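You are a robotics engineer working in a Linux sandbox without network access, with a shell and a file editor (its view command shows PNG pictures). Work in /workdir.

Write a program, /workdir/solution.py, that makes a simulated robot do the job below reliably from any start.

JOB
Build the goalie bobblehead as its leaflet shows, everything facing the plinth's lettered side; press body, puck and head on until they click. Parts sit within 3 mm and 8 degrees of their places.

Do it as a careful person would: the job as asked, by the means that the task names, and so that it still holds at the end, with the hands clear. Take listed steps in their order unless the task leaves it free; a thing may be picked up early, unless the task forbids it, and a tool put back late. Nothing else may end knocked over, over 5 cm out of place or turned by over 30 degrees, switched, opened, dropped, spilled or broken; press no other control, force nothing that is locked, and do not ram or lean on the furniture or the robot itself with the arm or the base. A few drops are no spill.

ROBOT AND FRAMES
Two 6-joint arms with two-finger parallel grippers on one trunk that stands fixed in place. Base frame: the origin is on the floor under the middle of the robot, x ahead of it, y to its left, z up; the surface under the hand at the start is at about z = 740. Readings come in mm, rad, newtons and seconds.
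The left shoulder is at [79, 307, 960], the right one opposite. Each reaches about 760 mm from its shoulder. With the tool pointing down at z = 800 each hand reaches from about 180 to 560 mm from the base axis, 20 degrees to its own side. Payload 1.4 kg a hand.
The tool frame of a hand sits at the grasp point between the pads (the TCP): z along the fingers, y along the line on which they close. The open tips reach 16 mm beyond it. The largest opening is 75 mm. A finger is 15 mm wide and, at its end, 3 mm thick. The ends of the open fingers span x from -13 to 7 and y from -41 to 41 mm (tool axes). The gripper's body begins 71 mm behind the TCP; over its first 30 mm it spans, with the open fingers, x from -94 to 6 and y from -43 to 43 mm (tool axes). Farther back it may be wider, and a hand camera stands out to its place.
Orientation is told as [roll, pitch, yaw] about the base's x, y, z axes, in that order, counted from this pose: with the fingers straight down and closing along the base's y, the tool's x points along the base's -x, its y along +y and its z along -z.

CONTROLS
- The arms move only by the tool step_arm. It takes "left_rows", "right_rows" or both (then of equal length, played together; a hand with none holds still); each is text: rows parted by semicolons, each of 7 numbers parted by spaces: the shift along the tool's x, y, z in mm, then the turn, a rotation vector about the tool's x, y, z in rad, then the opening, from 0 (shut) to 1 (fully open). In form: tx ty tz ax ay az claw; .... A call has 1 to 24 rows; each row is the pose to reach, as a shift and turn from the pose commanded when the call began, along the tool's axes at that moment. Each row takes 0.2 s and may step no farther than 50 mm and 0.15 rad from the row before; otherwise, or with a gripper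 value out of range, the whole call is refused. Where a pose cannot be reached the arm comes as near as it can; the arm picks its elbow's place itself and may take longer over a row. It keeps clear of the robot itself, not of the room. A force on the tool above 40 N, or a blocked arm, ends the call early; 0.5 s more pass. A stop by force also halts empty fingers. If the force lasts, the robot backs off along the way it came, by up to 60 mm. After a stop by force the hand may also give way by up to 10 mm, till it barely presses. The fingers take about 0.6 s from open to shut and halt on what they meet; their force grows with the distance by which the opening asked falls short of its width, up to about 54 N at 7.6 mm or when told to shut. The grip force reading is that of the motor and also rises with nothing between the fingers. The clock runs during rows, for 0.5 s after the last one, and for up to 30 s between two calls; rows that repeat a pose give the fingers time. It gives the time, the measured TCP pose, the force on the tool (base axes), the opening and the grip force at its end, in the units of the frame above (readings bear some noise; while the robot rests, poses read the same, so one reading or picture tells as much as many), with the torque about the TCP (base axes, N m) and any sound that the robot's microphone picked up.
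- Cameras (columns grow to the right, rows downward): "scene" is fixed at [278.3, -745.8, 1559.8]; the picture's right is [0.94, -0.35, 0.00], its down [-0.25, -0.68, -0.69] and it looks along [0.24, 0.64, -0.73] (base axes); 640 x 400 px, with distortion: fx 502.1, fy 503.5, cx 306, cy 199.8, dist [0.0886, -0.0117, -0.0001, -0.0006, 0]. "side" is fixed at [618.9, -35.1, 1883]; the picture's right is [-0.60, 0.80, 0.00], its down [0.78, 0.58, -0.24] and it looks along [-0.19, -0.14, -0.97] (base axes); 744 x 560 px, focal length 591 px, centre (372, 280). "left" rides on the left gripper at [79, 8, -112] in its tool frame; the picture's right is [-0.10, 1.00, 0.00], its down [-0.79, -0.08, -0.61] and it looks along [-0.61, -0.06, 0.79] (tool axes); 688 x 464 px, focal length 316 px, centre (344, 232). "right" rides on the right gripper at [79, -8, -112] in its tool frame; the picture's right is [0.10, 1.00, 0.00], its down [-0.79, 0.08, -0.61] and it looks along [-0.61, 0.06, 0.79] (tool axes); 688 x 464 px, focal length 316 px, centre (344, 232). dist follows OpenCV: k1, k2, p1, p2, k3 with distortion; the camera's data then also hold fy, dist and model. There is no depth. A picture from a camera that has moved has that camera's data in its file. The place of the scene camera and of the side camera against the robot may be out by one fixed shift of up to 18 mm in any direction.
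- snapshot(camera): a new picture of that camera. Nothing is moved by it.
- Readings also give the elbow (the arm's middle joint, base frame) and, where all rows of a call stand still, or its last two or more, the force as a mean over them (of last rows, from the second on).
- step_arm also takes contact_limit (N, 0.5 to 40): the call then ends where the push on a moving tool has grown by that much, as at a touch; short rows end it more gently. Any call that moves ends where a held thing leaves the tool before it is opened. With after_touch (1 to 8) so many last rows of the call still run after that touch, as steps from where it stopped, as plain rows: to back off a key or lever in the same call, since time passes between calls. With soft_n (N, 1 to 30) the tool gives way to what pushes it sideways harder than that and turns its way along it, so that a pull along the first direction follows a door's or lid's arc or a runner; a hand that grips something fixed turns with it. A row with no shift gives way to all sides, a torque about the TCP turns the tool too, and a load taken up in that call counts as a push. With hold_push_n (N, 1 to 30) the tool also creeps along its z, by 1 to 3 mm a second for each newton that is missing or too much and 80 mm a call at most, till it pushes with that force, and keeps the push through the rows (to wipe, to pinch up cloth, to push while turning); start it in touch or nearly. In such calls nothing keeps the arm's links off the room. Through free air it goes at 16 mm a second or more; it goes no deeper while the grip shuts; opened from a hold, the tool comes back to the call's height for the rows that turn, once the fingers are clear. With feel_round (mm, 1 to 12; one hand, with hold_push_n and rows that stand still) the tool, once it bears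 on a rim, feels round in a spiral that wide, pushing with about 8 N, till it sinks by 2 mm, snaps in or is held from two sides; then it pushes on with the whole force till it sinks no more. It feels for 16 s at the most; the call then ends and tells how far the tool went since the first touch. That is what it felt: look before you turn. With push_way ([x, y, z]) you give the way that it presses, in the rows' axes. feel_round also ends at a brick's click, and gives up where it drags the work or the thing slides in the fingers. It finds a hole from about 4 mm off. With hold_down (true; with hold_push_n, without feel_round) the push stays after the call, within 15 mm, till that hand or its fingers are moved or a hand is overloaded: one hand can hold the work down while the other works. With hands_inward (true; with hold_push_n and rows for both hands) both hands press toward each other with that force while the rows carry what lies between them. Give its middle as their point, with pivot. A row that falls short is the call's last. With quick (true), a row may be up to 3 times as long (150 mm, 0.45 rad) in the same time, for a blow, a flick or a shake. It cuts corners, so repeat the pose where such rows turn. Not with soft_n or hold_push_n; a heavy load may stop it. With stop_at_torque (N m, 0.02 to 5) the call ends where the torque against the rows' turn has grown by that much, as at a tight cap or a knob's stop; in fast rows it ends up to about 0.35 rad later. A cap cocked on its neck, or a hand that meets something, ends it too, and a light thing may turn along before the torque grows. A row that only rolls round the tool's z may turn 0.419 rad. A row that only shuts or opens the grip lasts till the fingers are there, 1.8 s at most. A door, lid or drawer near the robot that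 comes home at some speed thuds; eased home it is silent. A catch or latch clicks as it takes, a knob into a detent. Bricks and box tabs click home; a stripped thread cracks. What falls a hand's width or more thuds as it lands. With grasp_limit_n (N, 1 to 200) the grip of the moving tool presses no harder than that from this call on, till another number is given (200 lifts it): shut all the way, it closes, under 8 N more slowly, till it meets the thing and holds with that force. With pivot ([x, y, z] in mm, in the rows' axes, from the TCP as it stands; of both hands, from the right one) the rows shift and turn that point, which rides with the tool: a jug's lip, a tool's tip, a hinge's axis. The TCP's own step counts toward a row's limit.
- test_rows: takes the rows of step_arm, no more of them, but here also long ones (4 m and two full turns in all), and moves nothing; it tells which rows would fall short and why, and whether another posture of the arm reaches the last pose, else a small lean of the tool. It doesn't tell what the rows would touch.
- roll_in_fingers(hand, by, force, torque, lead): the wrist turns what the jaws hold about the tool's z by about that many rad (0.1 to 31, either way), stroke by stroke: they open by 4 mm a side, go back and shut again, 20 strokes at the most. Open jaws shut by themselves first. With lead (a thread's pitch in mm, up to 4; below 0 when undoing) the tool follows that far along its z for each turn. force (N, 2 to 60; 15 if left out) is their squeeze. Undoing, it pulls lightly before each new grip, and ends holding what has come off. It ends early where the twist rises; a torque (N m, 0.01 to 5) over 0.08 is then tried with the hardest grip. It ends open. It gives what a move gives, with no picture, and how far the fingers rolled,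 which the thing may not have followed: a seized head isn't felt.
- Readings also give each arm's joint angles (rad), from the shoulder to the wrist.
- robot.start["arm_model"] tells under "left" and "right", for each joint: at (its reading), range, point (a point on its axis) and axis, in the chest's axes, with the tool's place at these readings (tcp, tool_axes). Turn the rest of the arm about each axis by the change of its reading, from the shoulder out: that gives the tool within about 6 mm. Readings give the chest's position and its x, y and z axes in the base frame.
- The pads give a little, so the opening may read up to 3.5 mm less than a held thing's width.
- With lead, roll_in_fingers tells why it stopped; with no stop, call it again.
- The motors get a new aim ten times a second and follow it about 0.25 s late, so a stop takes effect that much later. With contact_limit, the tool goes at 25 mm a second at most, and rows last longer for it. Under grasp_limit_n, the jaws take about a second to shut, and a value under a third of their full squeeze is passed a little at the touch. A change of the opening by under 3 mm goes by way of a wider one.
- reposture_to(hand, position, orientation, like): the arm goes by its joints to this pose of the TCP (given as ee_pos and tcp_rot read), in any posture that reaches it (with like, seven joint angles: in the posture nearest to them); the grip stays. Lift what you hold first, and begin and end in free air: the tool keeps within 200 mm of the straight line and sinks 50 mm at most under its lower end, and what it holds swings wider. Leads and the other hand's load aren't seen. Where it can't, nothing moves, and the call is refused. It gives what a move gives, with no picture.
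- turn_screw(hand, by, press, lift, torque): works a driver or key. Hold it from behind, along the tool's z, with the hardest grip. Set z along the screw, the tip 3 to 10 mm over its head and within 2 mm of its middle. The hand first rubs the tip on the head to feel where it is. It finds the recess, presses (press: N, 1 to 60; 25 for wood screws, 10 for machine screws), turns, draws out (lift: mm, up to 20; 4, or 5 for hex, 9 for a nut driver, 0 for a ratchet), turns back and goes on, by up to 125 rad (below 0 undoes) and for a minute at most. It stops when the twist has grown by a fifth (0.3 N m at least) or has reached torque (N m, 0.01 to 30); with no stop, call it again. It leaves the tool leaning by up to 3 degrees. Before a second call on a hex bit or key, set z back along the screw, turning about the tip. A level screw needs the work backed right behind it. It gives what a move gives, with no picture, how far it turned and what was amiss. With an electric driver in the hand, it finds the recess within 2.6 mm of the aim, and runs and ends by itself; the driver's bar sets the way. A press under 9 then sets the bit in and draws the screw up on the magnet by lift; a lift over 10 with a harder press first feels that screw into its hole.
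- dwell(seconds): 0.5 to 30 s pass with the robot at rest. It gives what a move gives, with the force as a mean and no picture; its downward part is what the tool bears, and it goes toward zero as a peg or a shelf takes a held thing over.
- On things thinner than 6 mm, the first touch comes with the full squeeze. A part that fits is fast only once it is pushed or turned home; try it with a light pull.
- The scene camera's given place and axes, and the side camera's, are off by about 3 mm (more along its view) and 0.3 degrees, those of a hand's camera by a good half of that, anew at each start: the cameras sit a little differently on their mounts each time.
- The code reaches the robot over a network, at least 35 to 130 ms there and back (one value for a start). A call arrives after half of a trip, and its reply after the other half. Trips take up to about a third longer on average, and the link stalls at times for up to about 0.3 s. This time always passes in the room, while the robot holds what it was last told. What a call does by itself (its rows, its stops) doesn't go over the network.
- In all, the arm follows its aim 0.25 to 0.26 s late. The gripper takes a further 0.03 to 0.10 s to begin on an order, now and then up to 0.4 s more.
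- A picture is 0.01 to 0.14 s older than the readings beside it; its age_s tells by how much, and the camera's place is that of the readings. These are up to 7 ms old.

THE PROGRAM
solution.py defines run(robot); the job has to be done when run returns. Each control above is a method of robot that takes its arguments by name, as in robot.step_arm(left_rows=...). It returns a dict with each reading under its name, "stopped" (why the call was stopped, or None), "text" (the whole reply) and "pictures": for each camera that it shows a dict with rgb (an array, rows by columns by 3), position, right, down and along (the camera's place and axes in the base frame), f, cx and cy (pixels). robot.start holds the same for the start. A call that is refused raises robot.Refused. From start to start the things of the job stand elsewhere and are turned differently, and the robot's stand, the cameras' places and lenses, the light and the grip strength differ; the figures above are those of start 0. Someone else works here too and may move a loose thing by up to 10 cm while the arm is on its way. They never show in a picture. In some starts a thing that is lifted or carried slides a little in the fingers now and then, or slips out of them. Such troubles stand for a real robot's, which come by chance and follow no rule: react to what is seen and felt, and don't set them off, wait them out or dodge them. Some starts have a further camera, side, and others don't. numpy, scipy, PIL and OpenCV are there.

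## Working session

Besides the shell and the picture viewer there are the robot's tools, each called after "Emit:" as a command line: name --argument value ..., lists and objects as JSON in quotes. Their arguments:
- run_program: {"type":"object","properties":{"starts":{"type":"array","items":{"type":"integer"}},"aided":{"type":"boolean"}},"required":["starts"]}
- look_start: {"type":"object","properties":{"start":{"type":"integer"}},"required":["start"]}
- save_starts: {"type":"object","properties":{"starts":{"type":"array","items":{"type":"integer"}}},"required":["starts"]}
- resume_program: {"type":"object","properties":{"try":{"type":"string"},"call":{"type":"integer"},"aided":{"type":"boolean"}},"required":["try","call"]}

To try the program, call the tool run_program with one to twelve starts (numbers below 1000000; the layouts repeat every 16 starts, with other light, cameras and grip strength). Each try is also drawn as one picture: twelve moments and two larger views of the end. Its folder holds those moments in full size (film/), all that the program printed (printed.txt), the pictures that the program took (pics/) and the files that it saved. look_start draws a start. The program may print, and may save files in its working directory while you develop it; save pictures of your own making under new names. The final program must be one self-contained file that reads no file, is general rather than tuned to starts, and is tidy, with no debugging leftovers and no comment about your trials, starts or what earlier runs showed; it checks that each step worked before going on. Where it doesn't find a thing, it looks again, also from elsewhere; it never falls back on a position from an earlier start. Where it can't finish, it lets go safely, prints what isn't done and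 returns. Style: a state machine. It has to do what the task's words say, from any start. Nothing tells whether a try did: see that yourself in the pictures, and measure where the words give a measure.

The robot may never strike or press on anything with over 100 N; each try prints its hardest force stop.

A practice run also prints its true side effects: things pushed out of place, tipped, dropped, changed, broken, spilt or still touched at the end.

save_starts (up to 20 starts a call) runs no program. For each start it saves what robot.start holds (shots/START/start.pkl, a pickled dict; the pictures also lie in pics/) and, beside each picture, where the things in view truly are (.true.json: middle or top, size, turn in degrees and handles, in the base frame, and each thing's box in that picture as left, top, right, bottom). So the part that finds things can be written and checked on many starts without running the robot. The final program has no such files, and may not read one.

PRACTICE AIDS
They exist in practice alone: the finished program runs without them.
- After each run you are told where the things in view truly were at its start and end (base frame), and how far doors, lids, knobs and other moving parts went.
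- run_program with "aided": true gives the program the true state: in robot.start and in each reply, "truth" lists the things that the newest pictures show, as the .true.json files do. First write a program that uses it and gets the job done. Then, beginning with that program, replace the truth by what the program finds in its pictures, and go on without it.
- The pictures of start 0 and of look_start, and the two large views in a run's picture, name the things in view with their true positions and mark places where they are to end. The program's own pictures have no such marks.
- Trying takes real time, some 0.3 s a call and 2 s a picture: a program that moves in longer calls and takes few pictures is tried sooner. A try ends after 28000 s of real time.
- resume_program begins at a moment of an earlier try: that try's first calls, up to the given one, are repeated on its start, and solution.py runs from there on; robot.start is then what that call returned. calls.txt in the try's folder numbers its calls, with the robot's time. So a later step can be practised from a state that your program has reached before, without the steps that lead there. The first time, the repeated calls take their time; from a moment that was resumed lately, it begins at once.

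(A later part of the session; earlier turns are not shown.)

View /tmp/looks.png

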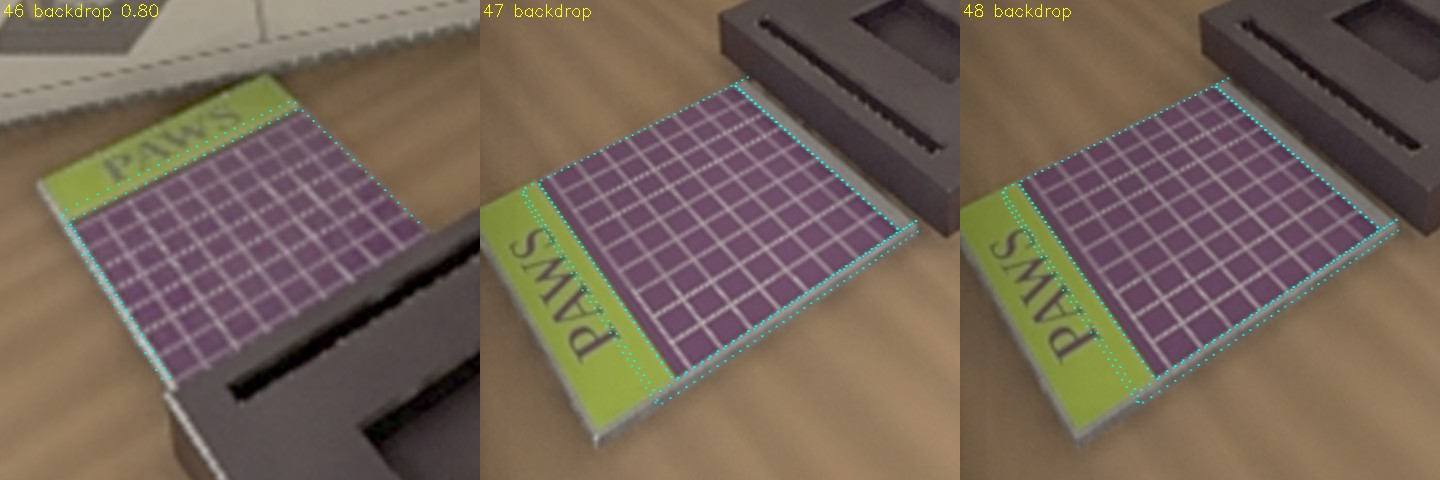

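Emit:
run_program --starts '[63,20,37,22]'

```text
start 63: the program ran to its end; ended at 786 s after 390 calls; force stops 0; side effects: none; picture: runs/024_start63/film.png
truly, at the start (base frame, mm): backdrop board middle [751.0, -23.0, 791.0], turned -45.0 degrees; goalie stick middle [678.0, 51.0, 787.0], turned -45.0 degrees; goalie body middle [363.0, 151.0, 786.0], turned 24.0 degrees; tiny puck middle [442.0, 127.0, 745.0], turned -152.0 degrees; polar bear head middle [519.0, 35.0, 772.0], turned -93.0 degrees; neck spring middle [361.0, 156.0, 855.0], turned to -0.0 degrees (shut 0.0, open 10.0); bobblehead plinth middle [499.0, 216.0, 752.0], turned -45.0 degrees; yellow button cap middle [255.0, 424.0, 749.0], turned -45.0 degrees; battery cover middle [325.0, 467.0, 758.0], turned -45.0 degrees; goalie bobblehead leaflet middle [701.0, 333.0, 873.0], turned -64.0 degrees; thumb nut middle [163.0, 516.0, 747.0], turned -45.0 degrees; thumb nut middle [209.0, 562.0, 747.0], turned -45.0 degrees
truly, at the end (base frame, mm): backdrop board middle [519.0, 237.0, 791.0], turned -45.0 degrees; goalie stick middle [465.0, 199.0, 789.0], turned -45.0 degrees; goalie body middle [492.0, 209.0, 798.0], turned -44.0 degrees; tiny puck middle [498.0, 169.0, 763.0], turned -121.0 degrees; polar bear head middle [495.0, 212.0, 883.0], turned 46.0 degrees; mini ginger ale can middle [309.0, -500.0, 784.0], turned -135.0 degrees; blue battery middle [207.0, 472.0, 765.0], turned -45.0 degrees; blue battery middle [253.0, 518.0, 765.0], turned -45.0 degrees; battery cover middle [325.0, 467.0, 758.0], turned -45.0 degrees; yellow button cap middle [255.0, 424.0, 749.0], turned -45.0 degrees; small cherry jar middle [380.0, -429.0, 773.0], turned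 -135.0 degrees; thumb nut middle [163.0, 516.0, 747.0], turned -45.0 degrees; small juice box middle [373.0, -564.0, 782.0], turned -135.0 degrees; thumb nut middle [209.0, 562.0, 747.0], turned -45.0 degrees; small sage tin middle [443.0, -493.0, 768.0], turned -135.0 degrees; neck spring middle [496.0, 213.0, 866.0], turned to 1.1 degrees (shut 0.0, open 10.0)
truly, parts that move: neck spring turns from 0 (shut) to 10 (open) degrees: -0 at the start, -1.2 to 1.1 on the way, 1.1 at the end

start 20: the program ran to its end; ended at 446 s after 234 calls; force stops 0; side effects: none; picture: runs/024_start20/film.png
truly, at the start (base frame, mm): backdrop board middle [489.0, -525.0, 791.0], turned -58.0 degrees; goalie stick middle [434.0, -438.0, 787.0], turned -58.0 degrees; goalie body middle [484.0, -336.0, 786.0], turned 41.0 degrees; tiny puck middle [529.0, -82.0, 745.0], turned -40.0 degrees; polar bear head middle [325.0, -126.0, 772.0], turned -31.0 degrees; neck spring middle [481.0, -332.0, 855.0], turned to -0.0 degrees (shut 0.0, open 10.0); slotted rest middle [464.0, -485.0, 748.0], turned -58.0 degrees; yellow button cap middle [480.0, 120.0, 749.0], turned -90.0 degrees; bobblehead plinth middle [505.0, -200.0, 752.0], turned -90.0 degrees; blue battery middle [480.0, 188.0, 765.0], turned -90.0 degrees; battery cover middle [560.0, 100.0, 758.0], turned -90.0 degrees; small cherry jar middle [-35.0, -572.0, 773.0], turned 180.0 degrees; blue battery middle [545.0, 188.0, 765.0], turned -90.0 degrees; thumb nut middle [480.0, 250.0, 747.0], turned -90.0 degrees
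truly, at the end (base frame, mm): backdrop board middle [537.0, -201.0, 791.0], turned -90.0 degrees; goalie stick middle [474.0, -189.0, 789.0], turned -90.0 degrees; goalie body middle [499.0, -200.0, 798.0], turned -90.0 degrees; tiny puck middle [475.0, -233.0, 763.0], turned -26.0 degrees; polar bear head middle [503.0, -200.0, 883.0], turned 0.0 degrees; slotted rest middle [464.0, -484.0, 748.0], turned -58.0 degrees; neck spring middle [505.0, -200.0, 866.0], turned to 0.9 degrees (shut 0.0, open 10.0); goal light base middle [520.0, 437.0, 769.0], turned -90.0 degrees; small cherry jar middle [-35.0, -572.0, 773.0], turned 180.0 degrees; thumb nut middle [480.0, 250.0, 747.0], turned -90.0 degrees; bulb rest middle [485.0, 635.0, 749.0], turned -90.0 degrees; blue battery middle [480.0, 188.0, 765.0], turned -90.0 degrees; bobblehead plinth middle [505.0, -200.0, 752.0], turned -90.0 degrees
truly, parts that move: neck spring turns from 0 (shut) to 10 (open) degrees: -0 at the start, -4.8 to 1.7 on the way, 0.9 at the end

start 37: the program ran to its end; ended at 384 s after 194 calls; force stops 0; side effects: none; picture: runs/024_start37/film.png
truly, at the start (base frame, mm): backdrop board middle [409.0, -460.0, 791.0], turned -73.0 degrees; goalie stick middle [379.0, -361.0, 787.0], turned -73.0 degrees; goalie body middle [497.0, 14.0, 786.0], turned -103.0 degrees; tiny puck middle [384.0, -273.0, 745.0], turned 56.0 degrees; polar bear head middle [537.0, -275.0, 772.0], turned -30.0 degrees; slotted rest middle [395.0, -414.0, 748.0], turned -73.0 degrees; neck spring middle [502.0, 13.0, 855.0], turned to -0.0 degrees (shut 0.0, open 10.0); bobblehead plinth middle [505.0, -150.0, 752.0], turned -90.0 degrees; yellow button cap middle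 [480.0, 170.0, 749.0], turned -90.0 degrees; blue battery middle [480.0, 238.0, 765.0], turned -90.0 degrees; battery cover middle [560.0, 150.0, 758.0], turned -90.0 degrees; blue battery middle [545.0, 238.0, 765.0], turned -90.0 degrees; thumb nut middle [480.0, 300.0, 747.0], turned -90.0 degrees
truly, at the end (base frame, mm): backdrop board middle [538.0, -151.0, 791.0], turned -90.0 degrees; goalie stick middle [473.0, -140.0, 789.0], turned -90.0 degrees; goalie body middle [498.0, -151.0, 798.0], turned -90.0 degrees; tiny puck middle [475.0, -184.0, 763.0], turned 132.0 degrees; polar bear head middle [503.0, -150.0, 883.0], turned 0.0 degrees; slotted rest middle [395.0, -414.0, 748.0], turned -74.0 degrees; small cherry jar middle [-35.0, -522.0, 773.0], turned 180.0 degrees; goal light base middle [520.0, 487.0, 769.0], turned -90.0 degrees; thumb nut middle [480.0, 300.0, 747.0], turned -90.0 degrees; neck spring middle [504.0, -151.0, 866.0], turned to 1.0 degrees (shut 0.0, open 10.0); blue battery middle [480.0, 238.0, 765.0], turned -90.0 degrees; small sage tin middle [-35.0, -612.0, 768.0], turned 180.0 degrees; thumb nut middle [545.0, 300.0, 747.0], turned -90.0 degrees
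truly, parts that move: neck spring turns from 0 (shut) to 10 (open) degrees: -0 at the start, -2.9 to 2.6 on the way, 1 at the end

start 22: the program ran to its end; ended at 527 s after 278 calls; force stops 0; side effects: none; picture: runs/024_start22/film.png
truly, at the start (base frame, mm): backdrop board middle [545.0, -475.0, 791.0], turned -108.0 degrees; goalie stick middle [576.0, -376.0, 787.0], turned -108.0 degrees; goalie body middle [407.0, -173.0, 786.0], turned 158.0 degrees; tiny puck middle [447.0, 47.0, 745.0], turned 65.0 degrees; polar bear head middle [454.0, -326.0, 772.0], turned 19.0 degrees; neck spring middle [405.0, -178.0, 855.0], turned to -0.0 degrees (shut 0.0, open 10.0); yellow button cap middle [530.0, 120.0, 749.0], turned -90.0 degrees; blue battery middle [530.0, 188.0, 765.0], turned -90.0 degrees; slotted rest middle [559.0, -429.0, 748.0], turned -108.0 degrees; bobblehead plinth middle [555.0, -200.0, 752.0], turned -90.0 degrees; battery cover middle [610.0, 100.0, 758.0], turned -90.0 degrees; small cherry jar middle [15.0, -572.0, 773.0], turned 180.0 degrees; thumb nut middle [530.0, 250.0, 747.0], turned -90.0 degrees; blue battery middle [595.0, 188.0, 765.0], turned -90.0 degrees
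truly, at the end (base frame, mm): backdrop board middle [588.0, -202.0, 791.0], turned -91.0 degrees; goalie stick middle [523.0, -189.0, 789.0], turned -91.0 degrees; goalie body middle [548.0, -201.0, 798.0], turned -91.0 degrees; tiny puck middle [524.0, -233.0, 763.0], turned 50.0 degrees; polar bear head middle [552.0, -201.0, 883.0], turned -1.0 degrees; small cherry jar middle [15.0, -572.0, 773.0], turned 180.0 degrees; neck spring middle [554.0, -201.0, 866.0], turned to 0.9 degrees (shut 0.0, open 10.0); goal light base middle [570.0, 437.0, 769.0], turned -90.0 degrees; slotted rest middle [559.0, -429.0, 748.0], turned -108.0 degrees; thumb nut middle [530.0, 250.0, 747.0], turned -90.0 degrees
truly, parts that move: neck spring turns from 0 (shut) to 10 (open) degrees: -0 at the start, -2.9 to 1.7 on the way, 0.9 at the end
```

```bash
cd /workdir && ls && wc -l src/*.py && ls runs 2>/dev/null | tail -20; ls -d */ ; cat sum.sh; cat log.sh; cat build.sh
```

```text
__pycache__
build.sh
dev
log.sh
pics
runs
shots
solution.py
src
start0
sum.sh
   219 src/a_geo.py
    75 src/b_models.py
   254 src/c_vision.py
    94 src/e_kin.py
   163 src/f_belief.py
   101 src/g_arm.py
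   151 src/h_room.py
   179 src/i_plan.py
   186 src/j_sight.py
   160 src/k_skills.py
   450 src/l_job.py
  2032 total
018_start3
018_start4
018_start7
018_start9
019_start12
019_start13
019_start14
019_start15
020_start18
020_start19
020_start32
020_start47
021_start17
021_start63
022_start63
023_start63
024_start20
024_start22
024_start37
024_start63
__pycache__/
dev/
pics/
runs/
shots/
src/
start0/
#!/bin/bash
# sum.sh <run-prefix> : one short line per event
cd /workdir; for d in runs/$1*; do echo "## $d"; grep -E "== (reach|release|regauge|abandon|finish)|PRINT|TEXT|AMISS|Error|TRUTH|NOTHING|${3:-NOTHING}" $d/log.txt | grep -v "heard: snap$" | sed -E 's/  */ /g; s/\[ /[/g; s/ \]/]/g; s/== (reach|release) t=[0-9/]* //; s/ from its place//; s/ mm and /mm /; s/ degrees/d/; s/; the commanded.*//; s/ to (plinth|body) / /' | grep -v "misses \[\]" | cut -c1-${2:-130} | tr '\n' '|' | sed -E 's/PRINT //g; s/\|\[[0-9]*\] (backdrop|body|stick|puck|head): / \1 /g'; echo; done
#!/bin/bash
# log.sh [run-glob] : the log of the newest (or given) run
cd /workdir; d=$(ls -d runs/${1:-*}* | tail -1); echo $d; grep -v '^ *[~^]*$' $d/log.txt | sed 's/  */ /g; s/\[ /[/g; s/ \]/]/g' | cut -c1-${2:-230}
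#!/bin/bash
cd /workdir; cat src/*.py > solution.py; for f in "$@"; do cat dev/$f.py >> solution.py; done; python3 -m py_compile solution.py && wc -l solution.py
```

```bash
cd /workdir && ./sum.sh 024 160 | head -150
```

```text
## runs/024_start20
[22] right backdrop z52 p0.40 c12|[61] right body to world (480,-320 up1.0) z69 p0.70 c25|[84] right body z70 p0.55 c12|[120] right stick z81 p0.40 c17|[152] right puck z20 p0.70 c21|[187] right head z46 p0.40 c12|[233] == finish t=438/165  backdrop 0.3mm 1.9d body 0.5mm 0.4d stick 0.8mm 0.4d puck 0.5mm 0.3d head 1.0mm 0.3d|
## runs/024_start22
[22] right backdrop z82 p0.40 c15|[68] right body to world (480,-80 up1.0) z69 p0.70 c25|[92] right body z70 p0.55 c12|[128] right stick z81 p0.40 c16|[182] stick misses [[0.3, -1.0, -1.9]]|[187] right puck z20 p0.70 c25|[226] right head z46 p0.40 c12|[277] == finish t=518/177  backdrop 0.5mm 0.3d body 0.3mm 0.5d stick 1.9mm 0.9d puck 0.2mm 0.5d head 0.9mm 1.0d|
## runs/024_start37
[21] right backdrop z52 p0.40 c12|[50] right body z70 p0.55 c12|[79] right stick z81 p0.40 c17|[116] right puck z20 p0.70 c24|[150] right head z46 p0.40 c12|[193] == finish t=376/154  backdrop 1.2mm 0.4d body 0.2mm 0.7d stick 1.9mm 1.1d puck 1.5mm 2.2d head 0.7mm 1.2d|
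## runs/024_start63
[28] right body to world (320,200 up1.0) z70 p0.55 c25|[57] right backdrop z88 p1.35 c46|[133] backdrop misses [[-0.2, 0.0, -0.5]]|[139] left body z70 p0.55 c12|[168] right stick z59 p1.00 c20|[209] insert: the plinth is not seen where it should be|[210] == regauge t=393/147 w=4.9|[248] stick misses [[-0.5, 0.9, 0.5]]|[255] left head to world (360,360 up1.0) z46 p0.40 c24|[282] right puck z19 p0.85 c23|[319] left head z46 p0.40 c12|[330] TEXT stopped in row 11 (left hand): the held thing left the tool|[332] grasp: the left arm was stopped: stopped in row 11 (left hand): the held thing left the tool|[350] left head z46 p0.40 c12|[389] == finish t=777/342  backdrop 1.4mm 0.2d body 0.3mm 0.7d stick 0.4mm 0.7d puck 0.3mm 1.1d head 0.3mm 0.4d|
```

```bash
cd /workdir && cat src/a_geo.py src/b_models.py
```

```text
"""Builds the goalie bobblehead: backdrop, body, stick, puck and head, in the leaflet's order.

The hand cameras fit solid models of the parts to their pictures. A Kalman filter joins these
fits with the arms' readings, so it knows the parts, the grips and the arms' own errors together.
A state machine plans a grip for each part, steers it over its seat by sight and presses it home.
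Lengths are in mm, angles in rad. A part's x runs to its viewer's right, y to its back, z up.
"""
import contextlib
import copy
import functools
import itertools
from collections import Counter, namedtuple

import cv2
import numpy as np
from scipy import ndimage
from scipy.spatial import Delaunay
from scipy.spatial.distance import cdist
from scipy.spatial.transform import Rotation

TABLE = 740.0
UP = np.array([0.0, 0.0, 1.0])


class Trouble(Exception):
    """A step did not work."""


# ---------------------------------------------------------------- poses

def unit(v):
    return v / np.maximum(np.linalg.norm(v, axis=-1, keepdims=True), 1e-12)


def shift(x=0.0, y=0.0, z=0.0):
    x, y, z = np.broadcast_arrays(x, y, z)
    T = np.tile(np.eye(4), x.shape + (1, 1))
    T[..., :3, 3] = np.stack([x, y, z], -1)
    return T


def turn(axis, angle):
    i, j = {'x': (1, 2), 'y': (2, 0), 'z': (0, 1)}[axis]
    T = np.tile(np.eye(4), np.shape(angle) + (1, 1))
    T[..., i, i] = T[..., j, j] = np.cos(angle)
    T[..., j, i] = np.sin(angle)
    T[..., i, j] = -np.sin(angle)
    return T


def pose(position, rotation):
    T = shift(*position)
    T[:3, :3] = Rotation.from_matrix(rotation).as_matrix()
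    return T


def inv(T):
    return np.linalg.inv(T)


def apply(T, points):
    return np.asarray(points, float) @ np.swapaxes(T[..., :3, :3], -1, -2) + (
        T[:3, 3] if T.ndim == 2 else T[..., None, :3, 3])


def twist(v):
    return pose(v[:3], Rotation.from_rotvec(v[3:]).as_matrix())


def untwist(T):
    return np.r_[T[:3, 3], Rotation.from_matrix(T[:3, :3]).as_rotvec()]


def adjoint(T):
    """Turns a small motion told in the frame T into the same motion told in T's parent frame."""
    R = T[:3, :3]
    return np.block([[R, np.cross(T[:3, 3], R.T).T], [np.zeros((3, 3)), R]])


def heading(T):
    return np.arctan2(T[..., 1, 0], T[..., 0, 0])


def wrap(angle):
    return (angle + np.pi) % (2 * np.pi) - np.pi


def stand(x, y, yaw):
    return shift(x, y, TABLE) @ turn('z', yaw)


def standing(T):
    return T[2, 2] > 0.99 and abs(T[2, 3] - TABLE) < 3


ROUND = np.arange(24) * np.pi / 12
FINGERS_DOWN = turn('y', np.pi)

# ---------------------------------------------------------------- solids

PURPLE, GREEN, WHITE, BLACK, GREY, ORANGE, WOOD, GLOSS, HOLE, STEEL = range(10)
Solid = namedtuple('Solid', 'round paint centre half axes')


def ball(paint, centre, radii):
    return [Solid(3, paint, centre, np.ones(3) * radii, np.eye(3))]


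def box(paint, centre, half, shear=0.0):
    return [Solid(0, paint, centre, half, np.array([[1, 0, shear], [0, 1, 0], [0, 0, 1]]))]


def rod(paint, a, b, radius):
    a, b = np.array(a, float), np.array(b, float)
    z = unit(b - a)
    x = unit(np.cross([0.31, 0.73, 0.11], z))
    half = (radius, radius, np.linalg.norm(b - a) / 2)
    return [Solid(2, paint, (a + b) / 2, half, np.c_[x, np.cross(z, x), z])]


class Shape:
    """A union of boxes, cylinders and ellipsoids, which are round along 0, 2 or 3 of their axes."""

    def __init__(self, solids):
        self.round, self.paint, self.centre, self.half, self.axes = map(np.array, zip(*solids))
        self.scale = self.axes * self.half[:, None, :]
        self.unscale = inv(self.scale)
        extent = np.abs(self.scale).sum(2)
        self.radius = np.where(self.round == 3, self.half.max(1), np.linalg.norm(extent, axis=1))
        self.low, self.high = (self.centre - extent).min(0), (self.centre + extent).max(0)
        self.middle = (self.low + self.high) / 2
        self.corners = np.array(list(itertools.product(*zip(self.low, self.high))))

    def cast(self, eye, rays):
        """Each ray's nearest hit: how far along the ray (inf for none), which solid, which face."""
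        depth = np.full(len(rays), np.inf)
        solid, face = np.full(len(rays), -1), np.zeros(len(rays), int)
        to = self.centre - eye
        near = (to @ unit(rays).T) ** 2 > ((to ** 2).sum(1) - self.radius ** 2)[:, None]
        for i in np.flatnonzero(near.any(1)):
            k, m = np.flatnonzero(near[i]), self.round[i]
            o, d = self.unscale[i] @ -to[i], rays[k] @ self.unscale[i].T
            enter, leave = np.full(len(k), -np.inf), np.full(len(k), np.inf)
            side = np.zeros(len(k), int)
            with np.errstate(divide='ignore', invalid='ignore'):
                if m:
                    a, b = (d[:, :m] ** 2).sum(1), d[:, :m] @ o[:m]
                    root = np.sqrt(b * b - a * (o[:m] @ o[:m] - 1))
                    enter, leave = (-b - root) / a, (-b + root) / a
                for j in range(m, 3):
                    t = (-1 - o[j]) / d[:, j], (1 - o[j]) / d[:, j]
                    side[np.minimum(*t) > enter] = j + 1
                    enter, leave = np.maximum(enter, np.minimum(*t)), np.minimum(leave, np.maximum(*t))
                hit = (enter <= leave) & (enter > 0) & (enter < depth[k])
            depth[k[hit]], solid[k[hit]], face[k[hit]] = enter[hit], i, side[hit]
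        return depth, solid, face

    def rims(self, eye, step):
        """Points about `step` apart on each solid's rim as the eye sees it: places, tangents, solids."""
        pieces, axis = [], np.eye(3)

        def line(i, middle, half):
            n = int(2 * np.linalg.norm(half * self.half[i]) / step)
            t = (2 * np.arange(n)[:, None] + 1 - n) / max(n, 1)
            pieces.append((middle + t * half, np.tile(half, (n, 1)), np.full(n, i)))

        def ring(i, middle, x, y):
            n = max(6, int(np.pi * np.linalg.norm(np.array([x, y]) * self.half[i], axis=1).sum() / step))
            t = np.arange(n)[:, None] * 2 * np.pi / n
            pieces.append((middle + x * np.cos(t) + y * np.sin(t), y * np.cos(t) - x * np.sin(t), np.full(n, i)))

        for i, m in enumerate(self.round):
            o = self.unscale[i] @ (eye - self.centre[i])
            if m == 0:
                o[2] *= self.paint[i] != HOLE    # a slot's far rim is chamfered and shows no clear edge
                for j, a, b in itertools.product(range(3), (-1, 1), (-1, 1)):
                    if a * o[j - 1] > 1 or b * o[j - 2] > 1:
                        line(i, a * axis[j - 1] + b * axis[j - 2], axis[j])
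                continue
            o[m:] = 0
            square = max(o @ o, 1.0)
            x = np.sqrt(1 - 1 / square) * unit(np.cross(o, UP if m == 2 else [0.3, 0.5, 0.8]))
            if m == 3:
                ring(i, o / square, x, np.cross(unit(o), x))
                continue
            for side in (-1, 1):
                ring(i, side * UP, axis[0], axis[1])
                line(i, o / square + side * x, UP)
        place, tangent, solid = map(np.concatenate, zip(*pieces))
        scale = self.scale[solid]
        return (self.centre[solid] + np.einsum('nij,nj->ni', scale, place),
                unit(np.einsum('nij,nj->ni', scale, tangent)), solid)

    def lying(self, down):
        """The pose, about a spot on the table, in which the shape lies with this direction of it downward."""
        T = pose((0, 0, 0), Rotation.align_vectors([-UP, (1, 0, 0)], [unit(np.array(down, float)), (1, 0.01, 0)], [1e3, 1])[0].as_matrix())
        span = np.abs(T[2, :3] @ self.scale)
        flat = np.arange(3) >= self.round[:, None]
        depth = np.linalg.norm(span * ~flat, axis=1) + (span * flat).sum(1) - self.centre @ T[2, :3]
        return shift(*-apply(T, self.middle)[:2], depth.max()) @ T

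    def distance(self, points, radii=0.0):
        """Signed gap between spheres and the surface; far off, their gap to the bounding box."""
        gap = np.linalg.norm(np.maximum(np.maximum(self.low - points, points - self.high), 0), axis=-1)
        near = gap - radii < 35
        p, least = points[near], np.inf
        for m, centre, half, unscale in zip(self.round, self.centre, self.half, self.unscale) if len(p) else ():
            v = (p - centre) @ unscale.T * half + 1e-9
            if m == 3:
                k = np.linalg.norm(v / half, axis=1)
                d = np.maximum(k * (k - 1) / np.linalg.norm(v / half ** 2, axis=1), (np.abs(v) - half).max(1))
            else:
                v = np.c_[np.hypot(v[:, 0], v[:, 1]), np.abs(v[:, 2])] - half[1:] if m else np.abs(v) - half
                d = np.linalg.norm(np.maximum(v, 0), axis=1) + np.minimum(v.max(1), 0)
            least = np.minimum(least, d)
        gap[near] = least
        return gap - radii




# ---------------------------------------------------------------- the kit

def slot(x, y, z, half_length, half_width):
    return box(HOLE, (x, y, z), (half_length, half_width, 0.02))


def body_solids():
    solids = (box(GREY, (0, 0, 4.6), (20, 12, 4.6)) + ball(BLACK, (0, 0, 49.8), (19, 12.5, 10.6))
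              + ball(PURPLE, (0, 0, 69.1), (19.5, 13.5, 24.7)) + ball(WHITE, (0, -14, 65.8), (4.4, 0.3, 3.6))
              + box(WHITE, (-21.2, -17.9, 57.6), (6.9, 2.4, 9.7)) + ball(ORANGE, (22, -16, 59.8), (9, 6.3, 10.1))
              + ball(BLACK, (0, 0, 90.1), (8.8, 8.8, 3.1)) + rod(STEEL, (0, 0, 92), (0, 0, 126), 4)
              + rod(WHITE, (0, 0, 126.4), (0, 0, 135.6), 4.4))
    for s in (-1, 1):
        elbow = (22.9 * s, -2.2, 65.9)
        solids += (box(WHITE, (10.5 * s, -1, 28.1), (6.9, 7.8, 18.9)) + ball(GREEN, (16.1 * s, 0, 80.9), (8.3, 8.3, 9))
                   + rod(PURPLE, (18.6 * s, 0, 78.8), elbow, 6.4) + ball(PURPLE, elbow, 6.4)
                   + rod(PURPLE, elbow, (21.3 * s, -14.1, 58.4), 5.5)
                   + ball(WHITE, (5.8 * s, -14, 69.8), (1.8, 0.3, 2.3)) + ball(WHITE, (2.2 * s, -14, 73.2), (1.8, 0.3, 2.3)))
        for z in (19, 28, 37):
            solids += box(GREEN, (10.5 * s, -1, z), (8.1, 9, 0.8))
    return solids


def head_solids():
    solids = (rod(BLACK, (0, 0, 0), (0, 0, 6.1), 13.9) + ball(WHITE, (0, 0, 29.9), (21, 20.2, 25))
              + ball(WHITE, (0, -17.2, 17.9), (10.5, 10.9, 9)) + ball(BLACK, (0, -27.1, 20.5), (4.6, 2.8, 2.5))
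              + ball(PURPLE, (0, 1.2, 44.8), (23.6, 26.3, 18.1)) + ball(PURPLE, (0, 4.7, 39.5), (22.8, 22.5, 13.8))
              + rod(PURPLE, (0, 3.4, 22.9), (0, 3.4, 41.2), 19.7))
    for s in (-1, 1):
        solids += (ball(WHITE, (21.1 * s, -0.6, 57.2), (8.5, 3.7, 8.6)) + ball(WHITE, (6.9 * s, -4, 18.4), 14.4)
                   + ball(BLACK, (8.5 * s, -18.6, 30.3), 1.8) + ball(PURPLE, (22.4 * s, -3.7, 37), (1.4, 5.8, 5.3)))
    stripe = [(0, 0.2 - 28.1 * np.cos(a), 42.1 + 21.2 * np.sin(a)) for a in np.radians(np.linspace(22, 178, 9))]
    for a, b in zip(stripe, stripe[1:]):
        solids += rod(GREEN, a, b, 1.1)
    return solids


SHAPES = {name: Shape(solids) for name, solids in {
    'plinth': (box(GLOSS, (0, 0, 10.35), (47.95, 43, 7.65)) + slot(0, 34, 18, 37.45, 2.9) + slot(0, 0, 18, 21.2, 13.05)
               + slot(-6, -31, 18, 21.35, 3.1) + rod(STEEL, (33, -29, 18), (33, -29, 24), 1.35)),
    'rest': box(WOOD, (0, 0, 8), (100, 25, 8)) + slot(47.5, 0, 16, 37, 2.5) + slot(-50.5, 0, 16, 21, 2.5),
    'backdrop': (box(GREY, (0, 0, 45), (35.55, 2, 44.55)) + box(PURPLE, (0, -2, 37.7), (35.3, 0.02, 32.7))
                 + box(GREEN, (0, -2, 79.95), (35.5, 0.02, 9.55))),
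    'body': body_solids(),
    'stick': (box(BLACK, (0, 0, 6.17), (20, 2, 6.17)) + box(WOOD, (-23.65, 0, 46.15), (2.4, 1.85, 33.8), -0.163)
              + box(WOOD, (-16.4, 0, 28.8), (3.25, 1.85, 16.45), -0.238)
              + box(WOOD, (-24, 0, 62.6), (1.5, 1.85, 17.35), -0.198)),
    'puck': rod(BLACK, (0, 0, 0), (0, 0, 10), 8.9),
    'head': head_solids()}.items()}

# The thin light lines of the net that is printed on the backdrop, as pairs of ends.
NET = np.array([[(x, -2, 6), (x, -2, 66)] for x in 7.79 * np.arange(-3.5, 4)]
               + [[(-34, -2, z), (34, -2, z)] for z in 10.7 + 8 * np.arange(8)])

# A seat: what a part goes on, where it ends, how far it slides in, and whether it clicks.
Seat = namedtuple('Seat', 'base pose depth clicks')
IN_REST = {'backdrop': Seat('rest', shift(47.5, 0, 6), 10, False),
           'stick': Seat('rest', shift(-50.5, 0, 7), 9, False)}
SEATS = {'backdrop': Seat('plinth', shift(0, 34, 6), 12, False),    # in the leaflet's order
         'body': Seat('plinth', shift(0, 0, 11), 7, True),
         'stick': Seat('plinth', shift(-6, -31, 9), 9, False),
         'puck': Seat('plinth', shift(33, -29, 18), 6, True),
         'head': Seat('body', shift(0, 0, 100.5), 35.5, True)}

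# The point by which a thing is looked for: its middle, or the backdrop's for the rest.
MARKS = {**{name: shape.middle for name, shape in SHAPES.items()}, 'rest': np.array([47.5, 0, 30])}

# The directions of a part that may point down when it has fallen.
DOWN = {'backdrop': [(0, 1, 0), (0, -1, 0)],
        'stick': [(0, 1, 0), (0, -1, 0)],
        'puck': [(0, 1, 0)],
        'body': [(0, 1, 0), (0, -1, -0.25), (1, 0.3, -0.2), (-1, 0.3, -0.2), (1, -0.6, -0.3), (-1, -0.6, -0.3)],
        'head': [way for way in itertools.product((-1, 0, 1), repeat=3) if any(way)]}
```

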